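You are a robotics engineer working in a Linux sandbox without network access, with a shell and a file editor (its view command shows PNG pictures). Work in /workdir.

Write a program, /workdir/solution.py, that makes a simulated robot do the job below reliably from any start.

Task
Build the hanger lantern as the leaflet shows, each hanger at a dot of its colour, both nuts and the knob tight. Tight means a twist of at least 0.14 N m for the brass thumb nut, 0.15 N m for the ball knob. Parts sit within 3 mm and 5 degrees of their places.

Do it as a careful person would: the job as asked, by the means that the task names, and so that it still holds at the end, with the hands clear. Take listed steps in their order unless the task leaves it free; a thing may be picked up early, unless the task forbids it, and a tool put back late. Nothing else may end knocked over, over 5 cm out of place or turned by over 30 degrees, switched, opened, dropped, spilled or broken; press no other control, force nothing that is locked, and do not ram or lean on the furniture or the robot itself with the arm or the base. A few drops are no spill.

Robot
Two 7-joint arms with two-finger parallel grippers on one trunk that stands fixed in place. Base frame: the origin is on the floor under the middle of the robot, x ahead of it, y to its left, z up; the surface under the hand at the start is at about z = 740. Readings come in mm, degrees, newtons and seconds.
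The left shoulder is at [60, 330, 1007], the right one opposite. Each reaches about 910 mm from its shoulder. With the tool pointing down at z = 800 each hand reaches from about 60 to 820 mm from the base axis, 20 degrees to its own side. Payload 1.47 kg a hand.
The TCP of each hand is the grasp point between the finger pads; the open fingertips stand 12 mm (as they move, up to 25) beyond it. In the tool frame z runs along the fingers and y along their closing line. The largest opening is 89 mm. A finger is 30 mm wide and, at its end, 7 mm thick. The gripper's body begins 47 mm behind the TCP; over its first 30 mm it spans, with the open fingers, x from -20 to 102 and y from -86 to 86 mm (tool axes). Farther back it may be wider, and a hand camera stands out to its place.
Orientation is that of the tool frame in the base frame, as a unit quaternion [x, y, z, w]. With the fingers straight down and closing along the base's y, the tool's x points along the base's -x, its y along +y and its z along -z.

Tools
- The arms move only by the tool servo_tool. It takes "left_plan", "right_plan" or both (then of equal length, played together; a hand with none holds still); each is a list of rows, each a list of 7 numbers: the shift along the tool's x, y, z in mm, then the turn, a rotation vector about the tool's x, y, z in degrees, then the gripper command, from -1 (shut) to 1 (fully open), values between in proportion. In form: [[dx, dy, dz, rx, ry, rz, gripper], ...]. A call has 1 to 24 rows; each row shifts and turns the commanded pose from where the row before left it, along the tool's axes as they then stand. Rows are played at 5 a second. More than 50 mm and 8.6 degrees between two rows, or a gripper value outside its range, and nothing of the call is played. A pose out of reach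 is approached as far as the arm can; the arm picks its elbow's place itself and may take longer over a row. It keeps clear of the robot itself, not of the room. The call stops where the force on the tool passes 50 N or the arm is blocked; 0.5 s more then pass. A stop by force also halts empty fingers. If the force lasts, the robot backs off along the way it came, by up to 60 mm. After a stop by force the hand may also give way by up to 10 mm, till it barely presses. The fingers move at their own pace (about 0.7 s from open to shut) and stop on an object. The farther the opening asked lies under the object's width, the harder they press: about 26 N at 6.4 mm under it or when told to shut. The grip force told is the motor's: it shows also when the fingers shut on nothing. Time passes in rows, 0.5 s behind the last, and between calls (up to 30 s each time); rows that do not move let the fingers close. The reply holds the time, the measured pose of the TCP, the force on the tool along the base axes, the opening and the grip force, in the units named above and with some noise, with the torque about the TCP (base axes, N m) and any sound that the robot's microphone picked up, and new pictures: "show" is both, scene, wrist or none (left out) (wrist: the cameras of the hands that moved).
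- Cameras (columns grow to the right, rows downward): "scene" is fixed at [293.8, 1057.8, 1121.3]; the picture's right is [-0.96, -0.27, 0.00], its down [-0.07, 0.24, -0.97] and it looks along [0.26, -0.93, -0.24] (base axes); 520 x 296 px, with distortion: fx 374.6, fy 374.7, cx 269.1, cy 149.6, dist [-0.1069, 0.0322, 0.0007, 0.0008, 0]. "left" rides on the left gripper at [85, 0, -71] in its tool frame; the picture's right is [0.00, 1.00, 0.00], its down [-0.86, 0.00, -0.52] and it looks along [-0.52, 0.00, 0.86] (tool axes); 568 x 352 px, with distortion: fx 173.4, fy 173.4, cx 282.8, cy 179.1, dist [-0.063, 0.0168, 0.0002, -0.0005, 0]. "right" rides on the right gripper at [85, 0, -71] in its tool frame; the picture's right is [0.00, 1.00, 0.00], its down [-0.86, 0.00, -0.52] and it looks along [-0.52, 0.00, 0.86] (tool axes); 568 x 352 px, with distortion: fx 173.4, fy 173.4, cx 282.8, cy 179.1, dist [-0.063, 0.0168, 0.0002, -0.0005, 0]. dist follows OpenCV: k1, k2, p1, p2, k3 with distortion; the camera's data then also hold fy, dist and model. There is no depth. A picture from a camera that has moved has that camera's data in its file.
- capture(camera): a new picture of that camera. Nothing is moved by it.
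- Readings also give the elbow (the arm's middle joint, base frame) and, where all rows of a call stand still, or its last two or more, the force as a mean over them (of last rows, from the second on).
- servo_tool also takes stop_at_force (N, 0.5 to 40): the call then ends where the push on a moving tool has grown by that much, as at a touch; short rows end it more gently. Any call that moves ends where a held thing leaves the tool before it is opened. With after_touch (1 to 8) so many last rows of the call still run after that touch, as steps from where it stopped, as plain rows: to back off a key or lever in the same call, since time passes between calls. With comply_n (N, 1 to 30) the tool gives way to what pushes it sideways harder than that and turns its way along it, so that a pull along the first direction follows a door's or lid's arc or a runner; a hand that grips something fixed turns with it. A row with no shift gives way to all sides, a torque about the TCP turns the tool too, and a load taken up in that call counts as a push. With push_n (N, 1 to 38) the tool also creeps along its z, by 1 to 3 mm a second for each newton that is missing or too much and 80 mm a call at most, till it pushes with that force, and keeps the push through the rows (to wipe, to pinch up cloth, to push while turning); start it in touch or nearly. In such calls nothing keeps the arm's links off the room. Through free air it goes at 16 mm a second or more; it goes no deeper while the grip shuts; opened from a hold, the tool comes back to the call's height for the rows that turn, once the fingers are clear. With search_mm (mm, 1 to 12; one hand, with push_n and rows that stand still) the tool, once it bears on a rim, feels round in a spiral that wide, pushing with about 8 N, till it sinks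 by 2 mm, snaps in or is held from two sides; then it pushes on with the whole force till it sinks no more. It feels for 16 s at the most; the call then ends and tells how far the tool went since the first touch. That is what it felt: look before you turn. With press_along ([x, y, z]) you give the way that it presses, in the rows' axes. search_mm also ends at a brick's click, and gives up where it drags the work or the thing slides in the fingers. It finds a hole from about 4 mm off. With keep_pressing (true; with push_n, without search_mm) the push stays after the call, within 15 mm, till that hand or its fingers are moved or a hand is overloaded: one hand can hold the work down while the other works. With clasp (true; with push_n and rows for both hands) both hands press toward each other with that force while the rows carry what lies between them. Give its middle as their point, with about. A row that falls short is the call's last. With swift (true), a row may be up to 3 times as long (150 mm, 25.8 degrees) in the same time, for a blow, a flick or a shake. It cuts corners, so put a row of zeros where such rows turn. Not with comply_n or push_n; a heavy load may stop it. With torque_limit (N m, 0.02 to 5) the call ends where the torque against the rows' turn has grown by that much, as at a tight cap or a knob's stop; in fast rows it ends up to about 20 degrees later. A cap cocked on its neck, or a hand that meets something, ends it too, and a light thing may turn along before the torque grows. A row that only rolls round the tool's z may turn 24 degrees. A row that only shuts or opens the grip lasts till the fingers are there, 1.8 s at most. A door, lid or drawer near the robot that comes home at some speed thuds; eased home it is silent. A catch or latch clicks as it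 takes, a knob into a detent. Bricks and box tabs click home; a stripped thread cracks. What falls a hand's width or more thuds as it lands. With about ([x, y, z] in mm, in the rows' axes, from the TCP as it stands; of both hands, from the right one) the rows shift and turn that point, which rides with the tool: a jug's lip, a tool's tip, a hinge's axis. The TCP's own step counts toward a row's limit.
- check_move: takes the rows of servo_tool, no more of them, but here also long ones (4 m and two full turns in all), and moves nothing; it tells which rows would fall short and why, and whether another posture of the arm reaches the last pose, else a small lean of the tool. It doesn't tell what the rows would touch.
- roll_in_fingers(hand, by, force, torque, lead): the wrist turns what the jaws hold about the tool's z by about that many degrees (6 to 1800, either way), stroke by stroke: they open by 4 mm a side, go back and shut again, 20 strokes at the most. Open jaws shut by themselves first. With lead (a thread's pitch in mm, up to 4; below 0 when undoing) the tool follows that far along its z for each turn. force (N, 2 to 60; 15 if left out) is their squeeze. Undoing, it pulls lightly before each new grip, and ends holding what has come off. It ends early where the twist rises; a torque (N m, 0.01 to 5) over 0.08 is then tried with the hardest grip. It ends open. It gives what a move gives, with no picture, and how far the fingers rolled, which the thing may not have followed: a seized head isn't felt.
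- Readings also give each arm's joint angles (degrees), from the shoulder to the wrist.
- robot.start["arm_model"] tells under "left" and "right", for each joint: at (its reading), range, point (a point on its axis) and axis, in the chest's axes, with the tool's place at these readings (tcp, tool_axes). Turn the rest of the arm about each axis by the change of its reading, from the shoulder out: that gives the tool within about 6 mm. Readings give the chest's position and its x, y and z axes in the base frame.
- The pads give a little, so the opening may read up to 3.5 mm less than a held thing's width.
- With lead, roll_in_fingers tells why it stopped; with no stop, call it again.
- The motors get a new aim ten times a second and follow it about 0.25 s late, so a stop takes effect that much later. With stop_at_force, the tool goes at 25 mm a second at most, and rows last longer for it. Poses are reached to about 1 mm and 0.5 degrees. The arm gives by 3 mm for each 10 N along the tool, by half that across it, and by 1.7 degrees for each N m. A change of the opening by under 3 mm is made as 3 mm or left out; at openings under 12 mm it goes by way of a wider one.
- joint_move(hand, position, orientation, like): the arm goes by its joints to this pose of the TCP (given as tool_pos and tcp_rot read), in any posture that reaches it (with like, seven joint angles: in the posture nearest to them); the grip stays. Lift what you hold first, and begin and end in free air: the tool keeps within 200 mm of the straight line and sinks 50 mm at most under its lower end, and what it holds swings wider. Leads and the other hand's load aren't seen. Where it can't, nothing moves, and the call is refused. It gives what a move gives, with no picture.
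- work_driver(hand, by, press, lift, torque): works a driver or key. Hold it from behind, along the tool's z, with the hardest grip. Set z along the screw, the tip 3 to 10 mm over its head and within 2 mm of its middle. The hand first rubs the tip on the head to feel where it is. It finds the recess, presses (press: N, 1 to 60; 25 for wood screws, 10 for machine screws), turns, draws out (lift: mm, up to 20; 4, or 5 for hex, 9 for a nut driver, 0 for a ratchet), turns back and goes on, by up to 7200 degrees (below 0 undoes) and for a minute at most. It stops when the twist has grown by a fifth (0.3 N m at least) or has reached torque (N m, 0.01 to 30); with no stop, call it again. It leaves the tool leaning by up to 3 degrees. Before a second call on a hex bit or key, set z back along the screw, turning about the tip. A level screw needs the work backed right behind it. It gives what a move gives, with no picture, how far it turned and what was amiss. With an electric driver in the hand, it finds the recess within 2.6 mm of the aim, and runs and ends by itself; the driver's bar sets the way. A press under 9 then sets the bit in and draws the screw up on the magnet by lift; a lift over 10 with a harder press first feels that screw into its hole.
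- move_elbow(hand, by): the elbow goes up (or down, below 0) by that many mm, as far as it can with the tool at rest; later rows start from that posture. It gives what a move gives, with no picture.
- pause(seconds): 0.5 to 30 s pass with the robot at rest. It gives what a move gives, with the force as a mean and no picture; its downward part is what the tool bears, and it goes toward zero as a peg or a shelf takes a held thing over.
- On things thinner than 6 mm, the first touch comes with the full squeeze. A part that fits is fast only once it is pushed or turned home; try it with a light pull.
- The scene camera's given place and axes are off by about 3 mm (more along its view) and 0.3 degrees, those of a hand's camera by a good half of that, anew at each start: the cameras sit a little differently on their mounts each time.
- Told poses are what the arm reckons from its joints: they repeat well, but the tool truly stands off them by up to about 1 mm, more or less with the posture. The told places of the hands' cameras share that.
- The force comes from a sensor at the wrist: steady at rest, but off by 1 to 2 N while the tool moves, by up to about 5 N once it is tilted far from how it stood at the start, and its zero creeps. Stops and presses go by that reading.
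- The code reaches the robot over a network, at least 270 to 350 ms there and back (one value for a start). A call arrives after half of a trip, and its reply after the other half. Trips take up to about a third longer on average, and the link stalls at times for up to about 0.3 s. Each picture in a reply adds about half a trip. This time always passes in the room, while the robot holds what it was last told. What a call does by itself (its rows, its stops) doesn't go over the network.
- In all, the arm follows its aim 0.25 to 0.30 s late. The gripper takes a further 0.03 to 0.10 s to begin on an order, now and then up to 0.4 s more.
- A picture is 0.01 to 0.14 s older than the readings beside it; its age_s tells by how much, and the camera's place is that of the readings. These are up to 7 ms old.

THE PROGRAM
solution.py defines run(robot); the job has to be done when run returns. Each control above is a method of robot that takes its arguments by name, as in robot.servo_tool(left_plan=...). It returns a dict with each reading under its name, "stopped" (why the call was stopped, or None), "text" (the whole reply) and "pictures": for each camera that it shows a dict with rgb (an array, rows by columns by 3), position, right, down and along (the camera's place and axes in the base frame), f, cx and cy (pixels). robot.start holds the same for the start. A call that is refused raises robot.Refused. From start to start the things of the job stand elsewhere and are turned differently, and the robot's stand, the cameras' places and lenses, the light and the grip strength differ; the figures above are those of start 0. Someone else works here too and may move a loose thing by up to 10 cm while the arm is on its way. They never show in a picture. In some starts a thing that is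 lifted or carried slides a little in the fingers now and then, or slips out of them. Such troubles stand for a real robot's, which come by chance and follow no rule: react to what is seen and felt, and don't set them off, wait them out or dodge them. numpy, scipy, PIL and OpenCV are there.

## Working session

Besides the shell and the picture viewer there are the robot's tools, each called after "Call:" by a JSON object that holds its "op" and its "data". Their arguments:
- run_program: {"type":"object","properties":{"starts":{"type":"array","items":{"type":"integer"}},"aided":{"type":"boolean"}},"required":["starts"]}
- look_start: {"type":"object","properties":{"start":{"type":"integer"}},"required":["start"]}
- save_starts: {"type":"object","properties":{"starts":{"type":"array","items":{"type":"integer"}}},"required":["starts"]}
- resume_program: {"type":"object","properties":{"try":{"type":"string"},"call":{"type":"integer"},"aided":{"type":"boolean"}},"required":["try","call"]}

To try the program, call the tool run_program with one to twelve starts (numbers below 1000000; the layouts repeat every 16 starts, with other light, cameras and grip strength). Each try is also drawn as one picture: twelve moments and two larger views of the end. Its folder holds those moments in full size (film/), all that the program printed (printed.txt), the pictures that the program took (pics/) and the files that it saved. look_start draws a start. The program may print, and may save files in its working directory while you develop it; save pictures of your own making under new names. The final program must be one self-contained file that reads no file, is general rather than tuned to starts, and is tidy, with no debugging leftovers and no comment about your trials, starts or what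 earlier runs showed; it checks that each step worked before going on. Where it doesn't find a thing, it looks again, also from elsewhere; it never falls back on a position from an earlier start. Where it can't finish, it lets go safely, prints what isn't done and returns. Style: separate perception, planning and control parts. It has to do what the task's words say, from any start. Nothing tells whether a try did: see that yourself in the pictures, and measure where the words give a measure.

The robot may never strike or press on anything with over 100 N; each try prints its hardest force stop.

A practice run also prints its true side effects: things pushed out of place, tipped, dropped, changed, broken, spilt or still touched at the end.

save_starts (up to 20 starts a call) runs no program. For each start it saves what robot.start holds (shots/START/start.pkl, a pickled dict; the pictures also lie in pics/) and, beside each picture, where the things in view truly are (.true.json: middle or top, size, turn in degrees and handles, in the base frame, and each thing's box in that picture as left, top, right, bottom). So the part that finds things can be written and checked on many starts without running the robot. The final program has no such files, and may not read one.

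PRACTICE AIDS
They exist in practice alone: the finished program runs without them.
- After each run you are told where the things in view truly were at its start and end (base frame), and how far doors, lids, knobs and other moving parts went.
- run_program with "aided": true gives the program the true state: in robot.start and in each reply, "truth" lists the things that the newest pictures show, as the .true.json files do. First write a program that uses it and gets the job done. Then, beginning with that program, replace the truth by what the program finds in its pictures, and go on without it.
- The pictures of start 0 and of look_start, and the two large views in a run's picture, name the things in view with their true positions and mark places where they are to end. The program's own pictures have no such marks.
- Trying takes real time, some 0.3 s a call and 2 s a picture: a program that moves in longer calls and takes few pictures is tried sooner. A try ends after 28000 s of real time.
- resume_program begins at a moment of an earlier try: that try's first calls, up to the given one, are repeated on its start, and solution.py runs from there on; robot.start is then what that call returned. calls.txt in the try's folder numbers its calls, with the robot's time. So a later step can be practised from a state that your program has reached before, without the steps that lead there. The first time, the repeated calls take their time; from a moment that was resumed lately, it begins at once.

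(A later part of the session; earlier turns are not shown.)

```bash
cd /workdir && cat src/50_plan.py
```

```text
def steps_between(start, goal, shift, turn):
    angle = np.linalg.norm(rotvec(start.R.T @ goal.R))
    return int(max(1, np.ceil(np.linalg.norm(goal.p - start.p) / shift), np.ceil(angle / turn)))


def nearest_on(poses, tool):
    """The pose on the lines from pose to pose that is nearest to the tool."""
    line = [start.toward(goal, share) for start, goal in zip(poses, poses[1:]) for share in np.linspace(0, 1, 11)]
    return min(line, key=lambda pose: np.linalg.norm(pose.p - tool.p) + np.linalg.norm(pose.R - tool.R) * 30)


def backed(tool, distance):
    return tool - distance * tool.R[:, 2]


def stop_before(place, hold, stop):
    """The tool's pose with the held part so far behind, to the right of and over its place."""
    tool = place @ hold.inv
    right = unit(flat(tool.R[:, 1]))
    return tool + np.array([-np.cross(Z, right), right, Z]).T @ stop


def swept(tool, angle, about, axis=Z):
    """The tool's poses as it turns about an axis."""
    return [tool.turned(rot(axis, share * angle), about) for share in (1 / 3, 2 / 3, 1)]


def carries(hanger, hold, gate):
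    """Ways for a hanger just lifted from its rack: round the corner into the aisle beside it, and along to the gate."""
    place, middle = hanger.inv @ (gate @ hold).p, upright(37.5 * X)
    sense = np.sign(place[1])
    for side in (-1, 1):
        for straight, deep in ((25, 30), (35, 20), (45, 10)):
            start, end = upright(side * straight * X), upright(side * np.array([70, -sense * deep, 0]), -90 * sense)
            poses = [middle @ start.toward(end, share) @ middle.inv for share in (0, 1 / 3, 2 / 3, 1)]
            poses.append(poses[-1] + (place[1] - poses[-1].p[1] - 15 * sense) * Y)
            yield [hanger @ pose @ hold.inv for pose in (upright(0 * Z), *poses)]


@dataclass(frozen=True, eq=False)
class Plan:
    """A way of the tool from pose to pose, what it is for, and the joint angles and opening at its first pose."""

    way: list
    aim: object = None
    cost: float = 0.0
    q: np.ndarray = None
    opening: float = 0.0


class Planner:
    """Chooses ways and postures for one arm that keep clear of what is on the bench."""

    JOINT_ROOM, WORK_GAP, TIGHT_GAP, TRANSIT_GAP, EASY = 3.0, 1.2, 6.0, 15.0, 14.0
    MARGINS = (WORK_GAP, -3.0)             # with a part in the hand, a way that grazes something is better than none
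    FLIP, LADEN_FLIP = 1.0, 10.0           # what it costs to turn the wrist over on the way to a plan
    SPARE_SPOTS = ((-145, 0, 0), (-130, 120, 0), (-30, 165, 0), (70, 170, 0), (-100, 220, 0), (20, 260, 0))
    SPARE_BEDS = ((-125, 200, 0), (-135, 130, 15), (-140, 130, 35), (-140, 120, 60), (-150, 40, 90), (-150, -45, 90),
                  (40, 200, 0))

    def __init__(self, arm, bench):
        self.arm, self.bench = arm, bench
        inward = -10 * np.sign(arm.shoulder[1])
        rest = Pose(arm.shoulder + 330 * heading(inward) + 125 * Z, lean(inward, 10))
        self.home = Plan([rest], q=arm.postures(rest.p, rest.R)[0][0])
        self.chance = np.random.default_rng(0)

    def stay(self, plan):
        """Tells the bench that the arm stays where the plan ends while the other one works."""
        girth = self.arm.GIRTH
        links = [drum(girth, z - girth, z + girth, at=(x, y)) for x, y, z in self.arm.links(self.end_of(plan))]
        self.bench.parked[self.arm] = links + [solid.at(plan.way[-1]) for solid in gripper(plan.opening)]

    def end_of(self, plan):
        return self.arm.inverse(plan.way[-1].p, plan.way[-1].R, plan.q)[0]

    def gaps(self, q, bodies, solids):
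        """For each posture and solid, how near the arm or one of the bodies that ride on the tool comes."""
        places, axes = self.arm.forward(q)[:2]
        links = self.arm.links(q)
        middles = places[:, None] + np.array([body.pose.p for body in bodies]) @ axes.swapaxes(1, 2)
        sizes = np.array([np.linalg.norm(body.half) for body in bodies])
        skins = [body.skin(np.clip(body.half.max() / 4.2, 5, 12)) for body in bodies]
        gaps = np.empty((len(q), len(solids)))
        for gap, solid in zip(gaps.T, solids):
            gap[:] = np.minimum(solid.distance(links).min(1) - self.arm.GIRTH, 2 * self.TRANSIT_GAP)
            for body, skin, near in zip(bodies, skins, (solid.distance(middles) - sizes < self.TRANSIT_GAP).T):
                if not near.any():
                    continue
                if body.round and solid.round and 3 * solid.half[0] < body.half[0]:
                    distances = body.distance((solid.skin(6) - places[near, None]) @ axes[near])
                else:
                    distances = solid.distance(places[near, None] + skin @ axes[near].swapaxes(1, 2))
                gap[near] = np.minimum(gap[near], distances.min(1))
        return gaps

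    def follow(self, ways):
        """Joint angles along the ways, in each posture that reaches; whose way each is; and each sample's leg."""
        poses, legs = [[way[0] for way in ways]], [0]
        for leg in range(1, len(ways[0])):
            count = max(steps_between(way[leg - 1], way[leg], 14, 8) for way in ways)
            poses += [[way[leg - 1].toward(way[leg], (i + 1) / count) for way in ways] for i in range(count)]
            legs += [leg] * count
        places, axes = (np.array([[getattr(pose, part) for pose in row] for row in poses]) for part in "pR")
        q, reached = self.arm.postures(places[0], axes[0])
        track, whose = q[reached][None], np.nonzero(reached)[0]
        for place, facing in zip(places[1:], axes[1:]):
            if len(whose):
                q, reached = self.arm.inverse(place[whose], facing[whose], track[-1], rounds=6)
                track, whose = np.concatenate([track, q[None]])[:, reached], whose[reached]
        return track, whose, np.array(legs)

    def rank(self, plans, near, opening, but=(), load=(), laden=0, margin=WORK_GAP):
        """Those of the plans that the arm can follow clear of things, the easiest first.

        The load has to be clear as well, up to the pose that is numbered by laden. After setbacks, chance has a say,
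        so that what has failed is not tried over and over.
        """
        if not plans:
            return []
        track, whose, legs = self.follow([plan.way for plan in plans])
        room = self.arm.room(track).min(0, initial=25)
        strain = 0.3 * (25 - room) + 0.015 * np.abs(track[0] - near).sum(-1) + 0.03 * np.abs(track[..., 4]).max(0)
        strain += (self.LADEN_FLIP if load else self.FLIP) * (track[0, :, 5] * near[5] < 0)
        best = list({whose[i]: i for i in np.argsort(-strain) if room[i] > self.JOINT_ROOM}.values())
        if not best:
            return []
        solids = self.bench.obstacles(self.arm, but)
        gaps = np.hstack([
            self.gaps(part[:, best].reshape(-1, 7), bodies, solids).reshape(len(part), len(best), -1).min(0)
            for part, bodies in ((track, gripper(opening)), (track[legs <= laden], load)) if bodies])
        costs = strain[best] + (np.maximum(9 - gaps, 0) ** 2).sum(-1) / 10
        costs += 3 * max(self.bench.setbacks - 1, 0) * self.chance.uniform(-1, 1, len(best))
        return sorted([replace(plans[whose[i]], cost=plans[whose[i]].cost + cost, q=track[0, i], opening=opening)
                       for i, cost, gap in zip(best, costs, gaps.min(-1)) if gap >= margin], key=lambda plan: plan.cost)

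    def route(self, start, goal, opening, load):
        """The postures to pass through by joint moves from the start to the goal, or None."""
        bodies, solids, both = gripper(opening) + load, self.bench.obstacles(self.arm), np.array([start, goal])
        ends, end_gaps = self.arm.forward(both)[0], self.gaps(both, bodies, solids)
        end_gaps = np.minimum(end_gaps, np.maximum(end_gaps.min(-1, keepdims=True), self.WORK_GAP))

        def clear(gap, q):
            away = np.linalg.norm(self.arm.forward(q)[0][:, None] - ends, axis=-1, keepdims=True)
            needed = np.minimum(gap, (end_gaps - 1.5 + 0.2 * np.maximum(away - 30, 0)).min(1))
            return (self.gaps(q, bodies, solids) >= needed).all(-1)

        usual = [self.home.q, *self.withdrawn(start), *self.withdrawn(goal)]
        path = self.shortest([start, goal, *usual], partial(clear, self.TRANSIT_GAP))
        if not path and load:
            explored = self.explore(start, goal, partial(clear, self.TIGHT_GAP + 3))
            path = self.shortest([start, goal, *explored], partial(clear, self.TIGHT_GAP))
        return [q for a, b in zip(path, path[1:]) for q in self.split(a, b)] if path else None

    @staticmethod
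    def shortest(nodes, clear):
        """The quickest chain of clear joint moves from the first of the postures to the second; empty if none is."""
        nodes = np.array(nodes)
        effort = (np.abs(nodes[:, None] - nodes)[..., :6].max(-1) + 25) * (1 - np.eye(len(nodes)))

        def free(a, b):
            q = np.linspace(a, b, int(np.abs(b - a).max() / 1.2) + 2)
            return clear(q[::7]).all() and clear(q).all()

        queue, done = [(0.0, 0.0, [0])], set()
        while queue:
            _, spent, path = heapq.heappop(queue)
            if path[-1] not in done and (len(path) == 1 or free(*nodes[path[-2:]])):
                if path[-1] == 1:
                    return list(nodes[path])
                done.add(path[-1])
                for node, total in enumerate(spent + effort[path[-1]]):
                    heapq.heappush(queue, (total + effort[node, 1], total, path + [node]))
        return []

    def explore(self, start, goal, clear, rounds=60, shoots=16, samples=12):
        """Postures on some way from the start to the goal: a tree of short moves grows from each till they meet."""
        chance, sweep = np.random.default_rng(0), np.array([1, 1, 1, 0.8, 0.5, 0.5, 0.3])
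        trees = [[start]], [[goal]]
        for turn in range(rounds):
            tree, other = trees[turn % 2], trees[1 - turn % 2]
            tips, marks = (np.array([branch[-1] for branch in branches]) for branches in (tree, other))
            facing = np.argsort(np.linalg.norm((marks[:, None] - tips) * sweep, axis=-1).min(1))[:4]
            roots = tips[(len(tips) * chance.uniform(size=shoots) ** 0.5).astype(int)]
            tools, axes = self.arm.forward(roots)[:2]
            turns = Rotation.from_rotvec(chance.normal(0, 20, (shoots, 3)), degrees=True).as_matrix()
            places = tools + chance.normal((0, 0, 40), 60, (shoots, 3))
            aims = np.concatenate([marks[facing], self.arm.inverse(places, turns @ axes, roots, rounds=4)[0]])
            parents = np.linalg.norm((aims[:, None] - tips) * sweep, axis=-1).argmin(1)
            moves = aims - tips[parents]
            shares = np.minimum(1.3 * samples / (np.abs(moves * sweep).max(-1) + 1e-9), 1)
            q = np.linspace(tips[parents], tips[parents] + shares[:, None] * moves, samples + 1, axis=1)[:, 1:]
            good = clear(q.reshape(-1, 7)).reshape(-1, samples) & (self.arm.room(q) > self.JOINT_ROOM)
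            for shoot, (parent, length) in enumerate(zip(parents, good.cumprod(1).sum(1))):
                if shoot < len(facing) and length == samples and shares[shoot] == 1:
                    return tree[parent][1:] + other[facing[shoot]][1:]
                if length > 2:
                    tree.append(tree[parent] + [q[shoot, length - 1]])
        return []

    def split(self, start, goal):
        """A joint move in pieces, none of which bows out or sags much."""
        places = self.arm.forward(np.linspace(start, goal, 15))[0]
        bow = np.linalg.norm(places - np.linspace(places[0], places[-1], 15), axis=-1).max()
        if bow < 140 and places[:, 2].min() > places[[0, -1], 2].min() - 30:
            return [goal]
        return self.split(start, (start + goal) / 2) + self.split((start + goal) / 2, goal)

    def withdrawn(self, q):
        """Postures like this one that are higher, nearer to the shoulder or farther from the lantern."""
        tool = self.arm.pose(q)
        inward, outward = unit(flat(self.arm.shoulder - tool.p)), unit(flat(tool.p - self.bench.lantern.p))
        places = np.array([tool.p + up * Z + back * inward + out * outward for up, back, out in (
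            (40, 0, 0), (110, 0, 0), (10, 70, 0), (60, 70, 0), (130, 70, 0), (60, 170, 0), (200, 30, 0), (220, 160, 0),
            (320, 90, 0), (10, 0, 60), (120, 0, 80), (260, 40, 90))])
        found, reached = self.arm.inverse(places, tool.R[None], np.tile(q, (len(places), 1)))
        return found[reached & (self.arm.room(found) > self.JOINT_ROOM)]

    def looks(self, point, rays, distance, near, opening, but=()):
        """Poses from which the camera sees the point along one of the rays, above the picture's middle."""
        plans, screens = [], [solid for solid in self.bench.things(but) if solid.distance(point) > 5]
        for ray in rays:
            eye = point - distance * ray
            if not hidden(eye, point[None], screens, 3)[0]:
                plans += [Plan([Pose(eye, pointing(ray) @ rot(Z, roll) @ rot(X, -12)) @ MOUNT.inv], ray)
                          for roll in range(0, 360, 20)]
        return self.rank(plans, near, opening, margin=self.TRANSIT_GAP)

    def picking(self, piece, seat):
        """Ways to take the piece in a grip with which it can also be set in its seat, or stood up if it has fallen.

        Their aim is the piece's pose and the tool's pose in that frame.
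        """
        kind, found = piece.kind, []
        manners = product([0], kind.leans) if piece.standing else product((0, 2.5), kind.low_leans)
        for order, (shallow, tilt) in enumerate(manners):
            plans = [Plan([backed(frame @ grip, kind.clear), frame @ grip, frame @ grip + LIFT * Z], (frame, grip))
                     for frame, grip in piece.fitting_grips(tilt, shallow)]
            for pick in self.rank(plans, self.home.q, kind.width + OPEN_BY, but=[piece])[:4]:
                frame, grip = pick.aim
                onward = (self.standing(piece, grip.inv, pick.q) if piece.fallen
                          else self.placing(piece, frame + LIFT * Z, grip.inv, seat, pick.q))
                found += [replace(pick, cost=pick.cost + place.cost + 2 * order) for place in onward[:1]]
            if any(plan.cost < self.EASY + 4 * order for plan in found):
                break
        return sorted(found, key=lambda plan: plan.cost)

    def standing(self, piece, hold, near, margin=WORK_GAP):
        """Ways to stand up a held piece that had fallen: a hanger in a rack, anything else on the board or table.

        One that was upside down is only laid on its side. Their aim is the piece's pose once it touches down.
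        """
        kind, bench = piece.kind, self.bench
        if kind in HANGER_KINDS:
            by_end = (hold.inv @ (fingertip(kind.width) * Z))[2] > kind.floor - 10
            tools = [slot @ hold.inv for slot in bench.free_slots() if by_end]
            return self.setting(piece, hold, tools, kind.entry + 4, near, margin)
        tilt = np.degrees(np.arctan2(hold.R[0, 2], -hold.R[2, 2]))
        tilt -= 90 * np.sign(tilt) * piece.upside_down
        height = -lowest(kind.load(hold) + gripper(kind.width)[:8], Pose(0 * Z, lean(0, tilt)))
        spots = [bench.under(flat(piece.heart) + bench.site.p[2] * Z), *bench.site @ self.SPARE_SPOTS]
        tools = [Pose(spot + height * Z, lean(yaw, tilt)) for spot in spots for yaw in range(0, 360, 30)]
        return self.setting(piece, hold, tools, 4, near, margin)

    def fetching(self, piece):
        """Ways to take the piece only to shift it to where it is easier to get at. Their aim is as for picking."""
        kind, found = piece.kind, []
        for tilt in (0, 20, 35, 48, 60, 70) if piece.fallen or kind not in HANGER_KINDS else ():
            plans = [Plan([backed(tool, kind.clear), tool, tool + LIFT * Z], (piece.pose, piece.pose.inv @ tool))
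                     for tool in piece.rough_grips(tilt)]
            for pick in self.rank(plans, self.home.q, (kind.slimmest or kind.width) + OPEN_BY, margin=0.5)[:6]:
                onward = self.shifting(piece, pick.aim[1].inv, pick.q)
                found += [replace(pick, cost=pick.cost + bed.cost + 0.1 * tilt) for bed in onward[:1]]
        return sorted(found, key=lambda plan: plan.cost)

    def shifting(self, piece, hold, near, margin=WORK_GAP):
        """Ways to lay the held piece, tilted as it was found, on free board elsewhere. Their aim is its pose there."""
        tools, site, heart = [], self.bench.site, piece.pose.inv @ piece.heart
        beds, step = (self.SPARE_BEDS, 180) if piece.kind in HANGER_KINDS else (self.SPARE_SPOTS, 45)
        depth = lowest(piece.kind.shape.solids, Pose(0 * Z, piece.pose.R))
        for (x, y, yaw), turn in product(beds, range(0, 360, step)):
            axes = rot(Z, site.yaw + yaw + turn - azimuth_of(piece.pose.R[:, 2])) @ piece.pose.R
            if np.linalg.norm(flat(site @ [x, y, 0] - piece.heart)) > 30:
                tools.append(Pose(site @ [x, y, -depth] - flat(axes @ heart), axes) @ hold.inv)
        return self.setting(piece, hold, tools, 12, near, margin)

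    def setting(self, piece, hold, tools, clear_above, near, margin):
        """Ways to bring the held piece down to one of these poses of the tool, clear of things till so far above it."""
        kind = piece.kind
        plans = [Plan([tool + LIFT * Z, tool + clear_above * Z, tool + 2 * Z, backed(tool, kind.clear)], tool @ hold)
                 for tool in tools]
        return self.rank(plans, near, kind.width + kind.release, [piece], kind.load(hold), laden=1, margin=margin)

    def placing(self, piece, lifted, hold, seat, near, margin=WORK_GAP):
        """Ways to bring the held piece to its seat and leave it there.

        Their aim is the seat, turned as it is to be met, the turn that starts a threaded piece, and the poses
        that lead a hanger from its rack to the lantern.
        """
        kind, plans = piece.kind, []
        for turn in kind.turns:
            turned = seat @ upright(0 * Z, turn)
            place = self.bench.place_of(kind, turned)
            way_in = [stop_before(place, hold, stop) for stop in kind.stops]
            landed = stop_before(place, hold, (0, 0, kind.rest))
            lead_ins = list(carries(lifted, hold, way_in[0])) if kind in HANGER_KINDS else [[]]
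            for twist in (96, 40) if kind.torque else (0,):
                twisting = swept(landed, -twist, place.p)
                way = [*way_in, landed, *twisting, backed(twisting[-1], kind.clear)]
                plans += [Plan(lead_in + way, (turned, twist, lead_in), 4.0 * (twist == 40)) for lead_in in lead_ins]
        opening = kind.width + kind.release - 2 * kind.shy
        return self.rank(plans, near, opening, [piece], kind.load(hold), laden=len(lead_ins[0]) + 1, margin=margin)

    def screwing(self, piece, tilt, angle, near):
        """Ways for clockwise strokes on a nut or knob. Their aim is the grip on it when it is home, and the angle."""
        kind, plans = piece.kind, []
        for side in ALL_ROUND:
            grip = kind.grip(side, tilt)
            tool = grip + piece.pose.p
            plans.append(Plan([backed(tool, kind.clear - 10), tool, *swept(tool, -angle, piece.pose.p)], (grip, angle)))
        return self.rank(plans, near, kind.width + kind.release, but=[piece])

    def turning(self, angle, tilt, near):
        """Ways to turn the lantern with open fingers that push on both nuts. The tool tilts away from the shoulder."""
        lantern, sense, plans = self.bench.lantern, np.sign(angle), []
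        inward = unit(flat(self.arm.shoulder - lantern.p))
        slope = rot(np.cross(Z, inward), tilt)
        tip = lantern @ ((DISC_SEAT + DISC_TOP + 3 + 0.85 * tilt) * Z)
        for side in (0, 180):
            axes = slope @ lean(lantern.yaw + side - sense * (SPANNER_TRAIL + SPANNER_SLACK), 0)
            tool = Pose(tip - fingertip(SPANNER_GAP) * axes[:, 2], axes)
            turning = swept(tool, angle + sense * SPANNER_SLACK, tip, slope @ Z)
            eased = swept(turning[-1], -sense * 6, tip, slope @ Z)[-1]
            way_out = [eased, backed(eased, 36), backed(eased, 64) + 30 * inward]
            plans.append(Plan([backed(tool, 36), tool, *turning, *way_out]))
        return self.rank(plans, near, SPANNER_GAP, but=[BASE, *self.bench.fitted(NUTS)])

    def pressing(self, near):
        """Ways to bring the shut fingers just over the base's rim, between two sockets, to hold it down."""
        plans = []
        for side in range(0, 360, 45):
            for tilt in (45, 60, 75):
                axes = lean(side + 180, tilt)
                tip = 77 * heading(side) + (BASE_TOP + 7) * Z + PAD * axes[:, 0]
                tool = self.bench.lantern @ Pose(tip - fingertip(0) * axes[:, 2], axes)
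                plans.append(Plan([backed(tool, 60), tool]))
        return self.rank(plans, near, 0.0)
```

```bash
cd /workdir && sed -n 1,290p src/70_job.py
```

```text
# ======================================================================================================
# The job
# ======================================================================================================

def rays_down(slope):
    """Lines of sight from all round that fall at this slope."""
    return [rot(Z, azimuth) @ rot(Y, slope) @ X for azimuth in range(0, 360, 45)]


class Scout:
    """Takes the cameras to where they can see, and keeps the bench up to date."""

    # Where to look down from, in the site's frame. The first ones of each list are always used.
    BASE_EYES = ((0, 40, 440), (-110, 130, 420), (90, 130, 400), (-60, -60, 420))
    PART_EYES = ((-170, 190, 311), (-170, 350, 311), (10, 350, 311), (10, 190, 311))
    RACK_EYES = ((-190, -300, 421), (-50, -260, 421))
    SWEEP = [*product((-170, -20, 130), (-470, -320, -170, 150, 300, 450), [0]), (-170, 0, 0), (170, 0, 0), (0, 0, 200)]

    def __init__(self, bench, hands):
        self.bench, self.hands = bench, hands

    def by_nearness(self, point):
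        return sorted(self.hands, key=lambda hand: np.linalg.norm(hand.planner.arm.shoulder - point))

    def look_down(self, hand, eye):
        """A view of what lies under this point of the site, from straight above or nearly so."""
        ground = self.bench.site @ flat(eye)
        for farther, rays in product((1, 1.5), ([-Z], rays_down(78), rays_down(64))):
            plans = hand.planner.looks(ground, rays, farther * eye[2], hand.posture, hand.opening)
            for _, plan in feasible([(hand, plans)]):
                hand.travel(plan)
                return [hand.look()]
        return []

    def look_round(self, hand, point, distance, slope=55, but=()):
        """Two views of a point, about a quarter turn apart."""
        views, rays = [], rays_down(slope) + rays_down(slope + 18)
        while len(views) < 2:
            offers = ((hand, hand.planner.looks(point, some, farther * distance, hand.posture, hand.opening, but))
                      for farther in (1, 1.35) for some in (rays[:len(rays) // 2], rays))
            _, plan = next(feasible(offers), (None, None))
            if not plan:
                break
            hand.travel(plan)
            views.append(hand.look())
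            rays = [ray for ray in rays if abs(unit(flat(ray)) @ unit(flat(plan.aim))) < 0.5]
        return views

    def find_base(self, hand):
        bench, views = self.bench, []
        for eye in self.BASE_EYES:
            views += self.look_down(hand, eye)
            for _, base in search(views, BASE_LOOK, bench.site.p, (220, 220)) if views else ():
                bench.site = bench.lantern = upright(base.p, wrap(base.yaw, 180))
                bench.base_seen = True
                return views
        raise Trouble("the lantern's base is not to be seen")

    def calibrate(self, hand, views):
        """Sets the hand's camera right from views with open fingers and two more of the base. Gives them all."""
        hand.shape_fingers(25.0)
        views = views + self.look_round(hand, self.bench.lantern @ (100 * Z), 290, 62, but=[BASE])
        hand.lens, base = calibrate(views, self.bench.lantern)
        views = [view.through(hand.lens) for view in views]
        if support(views[-2:], BASE, base) < LIKELY:
            raise Trouble(f"the {hand.side} camera does not show the base clearly")
        self.bench.lantern = upright(base.p, base.yaw)
        return views

    def survey_parts(self, hand):
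        bench = self.bench
        views = self.calibrate(hand, self.find_base(hand))
        bench.site = bench.lantern
        bench.dots = dict(zip(SOCKETS, dot_paints(views, bench.lantern)))
        hand.shape_fingers(0.0)
        views = sum((self.look_down(hand, eye) for eye in self.PART_EYES), [])
        for kind in LOOSE_KINDS:
            self.note(views, kind, bench.site @ [-10, 250, 0], (250, 320))

    def leave_shelves(self, hand):
        """A hand that starts at the shelves first comes straight out of them."""
        site = self.bench.site
        nearest = min(solid.at(site.inv @ hand.pose).skin(20)[:, 1].min() for solid in gripper(hand.gap))
        if nearest < SHELF_FRONT + 5:
            hand.creep(hand.aim + (SHELF_FRONT + 10 - nearest) * site.R[:, 1])

    def survey_racks(self, hand):
        bench = self.bench
        self.leave_shelves(hand)
        views = self.calibrate(hand, sum((self.look_down(hand, eye) for eye in self.RACK_EYES), []))
        for kind in HANGER_KINDS:
            for hanger in self.note(views, kind, bench.site @ [-60, -310, 0], (170, 140)):
                hanger.sure = True

    def note(self, views, kind, middle, span, stray=False):
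        """Adds to the bench such parts of the kind as it lacks and the views show in this area."""
        bench = self.bench
        lacking, others = bench.lacking(kind), bench.things([RACK])
        if not (lacking and views):
            return []
        if stray:
            found = [bench.stray(kind, pose) for _, pose in self.strays(views, kind, middle, span, others)[:1]]
        else:
            found = [Piece(kind, pose) for _, pose in search(
                views, kind.look, flat(middle) + bench.site.p[2] * Z, span, lacking, others, bench.on_table)]
        found = [piece for piece in found if not bench.shunned(piece)]
        for piece in found:
            bench.add(piece)
        return found

    def strays(self, views, kind, middle, span, others):
        """Scores and poses for a part that may rest in any way and on any top, the surest first."""
        bench, look = self.bench, FALLEN_LOOKS.get(kind.look, kind.look)
        if kind in HANGER_KINDS:
            middle = flat(middle) + bench.site.p[2] * Z
            return (search(views, look, middle, span, 1, others)
                    or search_fallen_hanger(views, look, middle, span + 130, [*others, LEAFLET.at(bench.site)]))
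        found = [search(views, look, flat(middle) + floor.top * Z, span, 1, others, bench.bears)
                 for floor in bench.floors() if floor.overhang(middle) < span]
        return sorted(sum(found, []), key=first, reverse=True)

    def inspect(self, piece, moves=2):
        """Replaces a piece by what close views show where it should be, or nearby."""
        bench, kind = self.bench, piece.kind
        hand = self.by_nearness(piece.heart)[0].alone()
        hand.shape_fingers(min(kind.width + OPEN_BY, 45.0))
        views = self.look_round(hand, piece.heart, kind.viewed_from, but=[piece])
        bench.pieces.remove(piece)
        found = self.note(views, kind, piece.heart, 30, piece.stray) or self.note(views, kind, piece.heart, 140, True)
        for seen in found:
            seen.sure = not moves or np.linalg.norm(flat(seen.heart - piece.heart)) < 0.15 * kind.viewed_from
            if not seen.sure:
                self.inspect(seen, moves - 1)

    def locate(self, kind):
        """A loose part of the kind: one that was lost, or else the nearest. Missing ones are looked for first."""
        bench = self.bench
        unswept, last_seen = list(self.SWEEP), bench.site @ [-20, 250, 0]
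        while True:
            if not bench.lacking(kind):
                piece = min(bench.loose(kind),
                            key=lambda piece: (not piece.stray, np.linalg.norm(piece.pose.p - bench.site.p)))
                if piece.sure:
                    return piece
                last_seen = piece.heart
                self.inspect(piece)
            elif unswept:
                unswept.sort(key=lambda spot: np.linalg.norm(bench.site @ spot - last_seen))
                spot = unswept.pop(0)
                hand = self.by_nearness(bench.site @ spot)[0].alone()
                self.note(self.look_down(hand, spot + 1.3 * kind.viewed_from * Z), kind, bench.site @ spot, 130, True)
            else:
                bench.snags.clear()
                raise Trouble(f"a {kind.name} is not to be seen")

    def sight_hold(self, hand):
        """Measures how the part sits in the fingers."""
        view = hand.look()
        if hand.piece:
            hand.hold, slid = track_hold(view, hand.piece.kind, hand.known_hold, self.bench.things())
            hand.known_hold = hand.hold if slid else hand.known_hold
        return view

    def sight(self, hand, turns=(0,)):
        """Measures the lantern, and the part in the fingers, from where the hand is."""
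        bench, view = self.bench, self.sight_hold(hand)
        bench.set_lantern(*track_lantern([view], bench, [solid.at(view.tool) for solid in hand.load], turns))
        return view

    def measure(self, views, piece, least=None):
        """A piece's pose near where it should be, or None if the views don't show it there."""
        if not views:
            return None
        look, others = piece.look, self.bench.things([piece])
        doubt = ((1.2, 1.2, 0.5, 0.01, 0.01, 0.01) if piece.kind.small
                 else (1.5, 1.5, 1.0, *np.minimum(look.doubt[3:], 1.5)))
        pose = fit(views, look.shape, piece.pose, doubt, others)
        return pose if likeness(views, look, pose, others) > (least or 0.8 * look.least) else None


class Job:
    """Builds the lantern part by part, in the leaflet's order."""

    TRIES = 12
    WORKPLACE = np.array([580.0, 40.0, 749.0])
    STATION = -112.5                       # the side of the site from which hangers are set in
    HOPS = ((0, 0), (0, 0), (1.5, 0), (-1.5, 0), (0, 1.4), (0, -1.4), (3, 0), (-3, 0),
            (1.8, 1.8), (-1.8, -1.8), (1.8, -1.8), (-1.8, 1.8))
    SHAKES = (0.8, 1.3, 1.8)
    CAUGHT, JAMMED = 7.0, 20.0
    HOLD_DOWN, FREE_TURNS, MOST_TURNS = 15.0, 5.4, 8
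    SNUG, SPARE_TORQUE = 0.11, 0.005

    def __init__(self, robot):
        self.bench = Bench(upright(self.WORKPLACE))
        self.left, self.right = self.hands = [Hand(robot, side, self.bench) for side in ("left", "right")]
        self.left.partner, self.right.partner = self.right, self.left
        self.scout = Scout(self.bench, self.hands)
        self.surveyed = False

    def survey(self):
        self.scout.survey_parts(self.left)
        self.scout.survey_racks(self.right.alone())
        self.right.park()
        self.surveyed = True

    def advance(self):
        """Does the next thing that is to do."""
        if not self.surveyed:
            return self.survey()
        for kind in LEAFLET_ORDER:
            for piece in self.bench.fitted(kind):
                if kind.torque and not piece.tight:
                    return self.tighten(piece)
            if len(self.bench.fitted(kind)) < kind.count:
                return self.add(kind)

    def build(self):
        """Goes on to the end. A step that fails is begun anew from what is then to be seen, a number of times."""
        bench, most, idle = self.bench, 0, 0
        while self.undone():
            try:
                self.advance()
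            except Trouble as trouble:
                print(f"Trying again, as {trouble}.")
                bench.setbacks += 1
            else:
                bench.setbacks = 0
            progress = sum(bool(piece.seat) + piece.tight for piece in bench.pieces)
            most, idle = max(most, progress), 0 if progress > most else idle + 1
            if idle > self.TRIES:
                raise Trouble("the work does not get on")
        for hand in self.hands:
            hand.park()

    def add(self, kind):
        """Fits one more part of the kind. One that has fallen or is hard to get at is only set down elsewhere."""
        if kind is LIDS:
            self.turn_lantern(self.bench.site.yaw, 8.0)
        piece = self.scout.locate(kind)
        if piece.fallen:
            seat, hands = None, self.scout.by_nearness(piece.heart)
        elif kind in HANGER_KINDS:
            seat, hands = self.present_dot(kind), [self.right]
        else:
            seat, hands = self.bench.free_seats(kind)[0], self.hands
        self.bench.snags.append(piece.heart)
        hand, plan = next(feasible((hand, hand.planner.picking(piece, seat)) for hand in hands), (None, None))
        if not plan:
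            piece.sure, seat = False, None
            hand, plan = first_plan((hand, hand.planner.fetching(piece)) for hand in hands)
        try:
            self.move(hand.alone(), piece, plan, seat)
        except Slipped:
            self.withdraw(hand, piece)
            if not seat or np.linalg.norm(flat(piece.pose.p - self.bench.place_of(kind, seat).p)) > 8:
                self.bench.lose(piece)
                raise
            piece.seat = seat
        if seat:
            self.confirm(hand, piece, kind.rest)

    def move(self, hand, piece, picking, seat):
        """Takes the piece to its seat or, without one, to a better place. If that fails, it is put back."""
        trail = []
        try:
            self.take(hand, piece, picking)
            if seat:
                self.bring(hand, seat, trail)
            else:
                self.resettle(hand)
        except Trouble:
            if hand.piece:
                self.put_back(hand, picking, trail)
            raise

    def take(self, hand, piece, plan):
        kind, (frame, grip) = piece.kind, plan.aim
        hand.travel(plan)
        seen = self.scout.measure([hand.look()], piece)
        piece.sure = False
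        if not seen:
            raise Trouble(f"the {kind.name} is no longer where it was")
        frame, piece.pose = seen @ piece.pose.inv @ frame, seen
        hover, grasp = backed(frame @ grip, kind.clear), frame @ grip
        hand.go(hover)
        hand.creep(grasp, slack=0.0 if piece.standing else 4.0)
        hand.fingers(0.0)
```

```bash
cd /workdir && sed -n 290,560p src/70_job.py
```

```text
        hand.fingers(0.0)
        if not (piece.fallen and kind.slimmest or kind.width) - 2.5 < hand.gap < kind.width + 2.5:
            hand.fingers(plan.opening)
            hand.go(hover, pace=10)
            raise Trouble(f"the fingers did not close on the {kind.name} as they should")
        self.bench.pieces.remove(piece)
        self.bench.in_hand, self.bench.snags = [piece], []
        hand.piece, hand.gripped = piece, hand.gap
        hand.hold = hand.known_hold = grip.inv + (hand.pose.inv @ grasp.p) * [1, 0, 1]
        if hand.go(grasp + LIFT * Z, pace=10, stop_at_force=self.JAMMED if piece.standing else self.CAUGHT):
            hand.go(grasp, pace=10)
            self.let_go(hand)
            raise Trouble(f"the {kind.name} is caught on something")
        self.scout.sight_hold(hand)

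    def bring(self, hand, seat, trail):
        """Carries the held part to its seat, lowers it in and leaves it there. Notes its way in on the trail."""
        bench, piece, kind = self.bench, hand.piece, hand.piece.kind
        ways = partial(hand.planner.placing, piece, hand.aim @ hand.hold, hand.hold, seat, hand.posture)
        _, plan = first_plan((hand, ways(margin)) for margin in Planner.MARGINS)
        seat, twist, lead_in = plan.aim
        hand.travel(plan)
        hand.go(*plan.way[1:len(lead_in) + 1])
        trail += plan.way[:len(lead_in) + 1]
        self.approach(hand, seat, trail)
        self.lower(hand, seat)
        if twist:
            hand.go(hand.aim - 0.7 * Z)
            hand.screw(twist, (hand.aim @ hand.hold).p)
        piece.seat, piece.pose = seat, bench.place_of(kind, seat) + kind.rest * Z
        self.let_go(hand)

    def approach(self, hand, seat, trail):
        """Goes from the first stop before the seat to the last, and measures at each."""
        kind = hand.piece.kind
        self.scout.sight(hand)
        for stop in kind.stops[1:]:
            hand.creep(stop_before(self.bench.place_of(kind, seat), hand.hold, stop))
            trail.append(hand.aim)
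            (self.scout.sight_hold if kind.covers else self.scout.sight)(hand)

    def lower(self, hand, seat):
        """Lowers the held part into its seat. Where it lands beside its guide, it is lifted and tried a little aside.

        A threaded part is first set on the thread's tip on purpose: that is the level under which it has to sink.
        """
        kind = hand.piece.kind
        gauge = [(0, 4.8)] if kind.torque else []
        for hop in (*gauge, *self.HOPS[bool(gauge):]):
            place = self.bench.place_of(kind, seat)
            over, under = (stop_before(place, hand.hold, (*hop, up)) for up in (kind.entry + 4, kind.rest - 6))
            hand.go(over, pace=3)
            height = self.sink(hand, place, under, () if hop in gauge else self.SHAKES)
            if kind.torque and not height > kind.rest - 4 and hop not in gauge:
                raise Trouble(f"the {kind.name} does not meet the thread")
            if hop not in gauge and height < kind.seated:
                return
            if abs(height - kind.entry) < 5 and (hop in gauge or not gauge):
                hand.hold = hand.known_hold = hand.hold + (kind.entry - height) * hand.pose.R[2]
            hand.go(over, pace=5)
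            if kind.covers:
                hand.go(*[stop_before(place, hand.hold, stop) for stop in kind.stops[::-1]], pace=12)
                self.approach(hand, seat, [])
            else:
                self.scout.sight(hand)
        raise Trouble(f"the {kind.name} does not go into its seat")

    def sink(self, hand, place, under, shakes=SHAKES):
        """Goes down as far as the held part will, shaking it ever more where it catches.

        Gives its height over its place, which is not a number if it has met nothing.
        """
        kind = hand.piece.kind
        for count, shake in enumerate((*shakes, None)):
            if not hand.feel(under):
                return np.nan
            height = ((hand.pose @ hand.hold).p - place.p)[2]
            on_rim = count <= bool(kind.torque) and kind not in HANGER_KINDS
            if not shake or not kind.seated <= height < kind.entry + (1.5 if on_rim else -2.5):
                return height
            pressed = hand.aim - 0.8 * Z
            hand.go(*[(pressed + shake * heading(60 * i)).turned(rot(Z, shake * np.sin(2.1 * i)), place.p)
                      for i in range(12)], pressed)

    def resettle(self, hand):
        """Stands the held part up if it had fallen or, failing that, puts it where it can be taken in a better grip."""
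        piece, planner = hand.piece, hand.planner
        manners = (planner.standing, planner.shifting) if piece.fallen else (planner.shifting,)
        _, plan = first_plan((hand, ways(piece, hand.hold, hand.posture, margin))
                             for ways in manners for margin in Planner.MARGINS)
        self.set_down(hand, plan, plan.aim)
        piece.pose, piece.fallen = plan.aim, plan.aim.tilt > 45
        self.let_go(hand)

    def set_down(self, hand, plan, place):
        """Carries the held part to the plan's first pose and lowers it to its place under that."""
        hand.travel(plan)
        for hop in self.HOPS[1:]:
            self.scout.sight_hold(hand)
            hand.creep(stop_before(place, hand.hold, (*hop, LIFT - 8)))
            if not self.sink(hand, place, stop_before(place, hand.hold, (*hop, -14))) > 10:
                return
            hand.go(stop_before(place, hand.hold, (*hop, LIFT - 8)), pace=5)
        raise Trouble(f"the {hand.piece.kind.name} does not come down in its place")

    def put_back(self, hand, picking, trail):
        """Goes back along the trail and sets the held part down where it was taken, or else on what is under it."""
        piece = hand.piece
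        try:
            hand.go(*trail[::-1], pace=8)
            self.set_down(hand, replace(picking, way=picking.way[-1:], q=hand.planner.end_of(picking)), picking.aim[0])
        except Trouble:
            if not hand.piece:
                raise
            self.ground(hand)
        piece.stray = True
        self.let_go(hand)

    def ground(self, hand):
        """Lowers the held part onto whatever is under it."""
        with suppress(OutOfReach):
            hand.go(hand.aim - 400 * Z, pace=4, stop_at_force=3)
        hand.piece.pose = hand.pose @ hand.hold

    def let_go(self, hand):
        piece, hand.piece = hand.piece, None
        self.withdraw(hand, piece)

    def withdraw(self, hand, piece):
        """Opens the fingers a little and takes them away from the piece that they held."""
        kind = piece.kind
        self.bench.pieces.append(piece)
        self.bench.in_hand = []
        aside = hand.aim + kind.shy * hand.aim.R[:, 1]
        hand.play([(aside, kind.width + kind.release)] * 3)
        hand.leave(backed(aside, kind.clear))

    def confirm(self, hand, piece, height=0.0):
        """Checks by picture that a part that was just left is at this height over its seat."""
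        kind, bench = piece.kind, self.bench
        for looks in (lambda: [self.scout.sight(hand)],
                      lambda: self.scout.look_round(hand, piece.heart, 200, but=[BASE, *bench.pieces])):
            views = looks()
            piece.pose = bench.place_of(kind, piece.seat) + height * Z
            seen = self.scout.measure(views, piece, FAINT)
            if seen and np.linalg.norm(seen.p - piece.pose.p) < 3.2 and (piece.pose.inv @ seen).tilt < 4:
                return
        if piece.tight:
            piece.tight = False
        elif seen and kind not in HANGER_KINDS:
            piece.seat, piece.pose, piece.sure = None, seen, True
        else:
            bench.lose(piece)
        raise Trouble(f"the {kind.name} is not in its place")

    def tighten(self, piece):
        """Screws a nut or the knob home with one hand, while the other keeps the base from turning along."""
        hand, plan, helper, pressing = self.team_for(piece)
        helper.travel(pressing)
        try:
            helper.creep(pressing.way[1])
            self.screw_home(hand, piece, plan, helper)
        finally:
            hand.park()
            helper.leave(helper.aim + 7 * Z, pressing.way[0])
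            helper.park()

    def team_for(self, piece):
        """A hand with a plan for the strokes, and the other with one to hold the base down out of its way."""
        for hand in self.hands:
            hand.park()
        teams = self.hands, self.hands[::-1]
        for tilt, angle, (hand, helper) in product((0, 4, 8, 12, 18), (240, 168, 120, 96, 72), teams):
            if hand.planner.screwing(piece, tilt, angle, hand.posture):
                for _, pressing in feasible([(helper, helper.planner.pressing(helper.posture))]):
                    helper.planner.stay(pressing)
                    for _, plan in feasible([(hand, hand.planner.screwing(piece, tilt, angle, hand.posture))]):
                        return hand, plan, helper, pressing
                    helper.park()
        raise Trouble(f"the arms cannot get at the {piece.kind.name} to tighten it")

    def screw_home(self, hand, piece, plan, helper):
        """Runs it down, then has the base held and goes on till the wrist has twice felt the torque asked for.

        A stop by torque springs back a little, so two strokes follow in which the pads slip.
        """
        kind, (grip, angle), stalls = piece.kind, plan.aim, []
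        hand.travel(plan)
        self.scout.sight(hand)
        hand.creep(grip + piece.pose.p)
        stroke, short = partial(hand.stroke, hand.aim, piece.pose.p, plan.opening), min(angle, 120)
        try:
            for _ in range(int(self.FREE_TURNS * 360 / angle)):
                if stroke(angle, torque_limit=self.SNUG):
                    break
            helper.bear_down(self.HOLD_DOWN)
            while sum(stalls[-3:]) < 2:
                stalls.append(stroke(short, torque_limit=kind.torque + self.SPARE_TORQUE))
                if len(stalls) * short > self.MOST_TURNS * 360 or hand.gap < kind.width - 3:
                    raise Trouble(f"the {kind.name} does not get tight")
            stroke(short)
            stroke(short)
        finally:
            hand.fingers(plan.opening)
            hand.leave(backed(hand.aim, kind.clear - 10))
        piece.tight = True
        self.confirm(hand, piece)

    def present_dot(self, kind):
        """Turns a free dot of the hanger's colour to the station, and gives its seat.

        The yellow ones are brought round one way and the teal ones the other, which ends about where it began.
        """
        bench, sense = self.bench, 1 if kind is YELLOWS else -1
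        yaws = {seat: bench.site.yaw + self.STATION - seat.yaw for seat in bench.free_seats(kind)}
        seat = min(yaws, key=lambda seat: (sense * (yaws[seat] - bench.lantern.yaw) + 30) % 360)
        self.turn_lantern(yaws[seat], 5.0)
        return seat

    def turn_lantern(self, yaw, tolerance):
        """Turns the lantern in its jig, with open fingers that push on the two nuts."""
        bench = self.bench
        for _ in range(4):
            angle = np.clip(wrap(yaw - bench.lantern.yaw), -100, 100)
            if abs(angle) < tolerance:
                return
            hand, plan = first_plan((hand, hand.planner.turning(angle, tilt, hand.posture))
                                    for tilt in (0, 1.5, 3, 4.5) for hand in self.hands[::-1])
            hand.alone().travel(plan)
            planned = bench.lantern
            self.scout.sight(hand)
            above, down, *turning, raised, clear = (pose + bench.lantern.p - planned.p for pose in plan.way)
            hand.go(above)
            hand.creep(down)
            hand.go(*turning)
            bench.set_lantern(upright(bench.lantern.p, bench.lantern.yaw + angle), bench.play)
            hand.leave(raised)
            self.scout.sight(hand, turns=(0, -4, 4, -8, 8))
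            hand.leave(clear)
        raise Trouble("the lantern does not turn as it should")

    def give_up(self):
        """Sets down what is still held, and takes the hands away."""
        for hand in self.hands:
            with suppress(Trouble):
                if hand.piece:
                    self.ground(hand)
                    self.let_go(hand)
                hand.park()

    def undone(self):
        lacking = [f"{kind.count - len(self.bench.fitted(kind))} x {kind.name} not fitted" for kind in LEAFLET_ORDER
                   if len(self.bench.fitted(kind)) < kind.count]
        return lacking + [f"{piece.kind.name} not tight" for piece in self.bench.fitted(NUTS, KNOBS) if not piece.tight]


def run(robot):
    job = Job(robot)
    try:
        job.build()
        print("The lantern is built.")
    except Exception as trouble:          # whatever it was, the hands have to end safely
        job.give_up()
        print(f"Stopped, as {trouble}. Not done: {', '.join(job.undone()) or 'the last check'}.")
```

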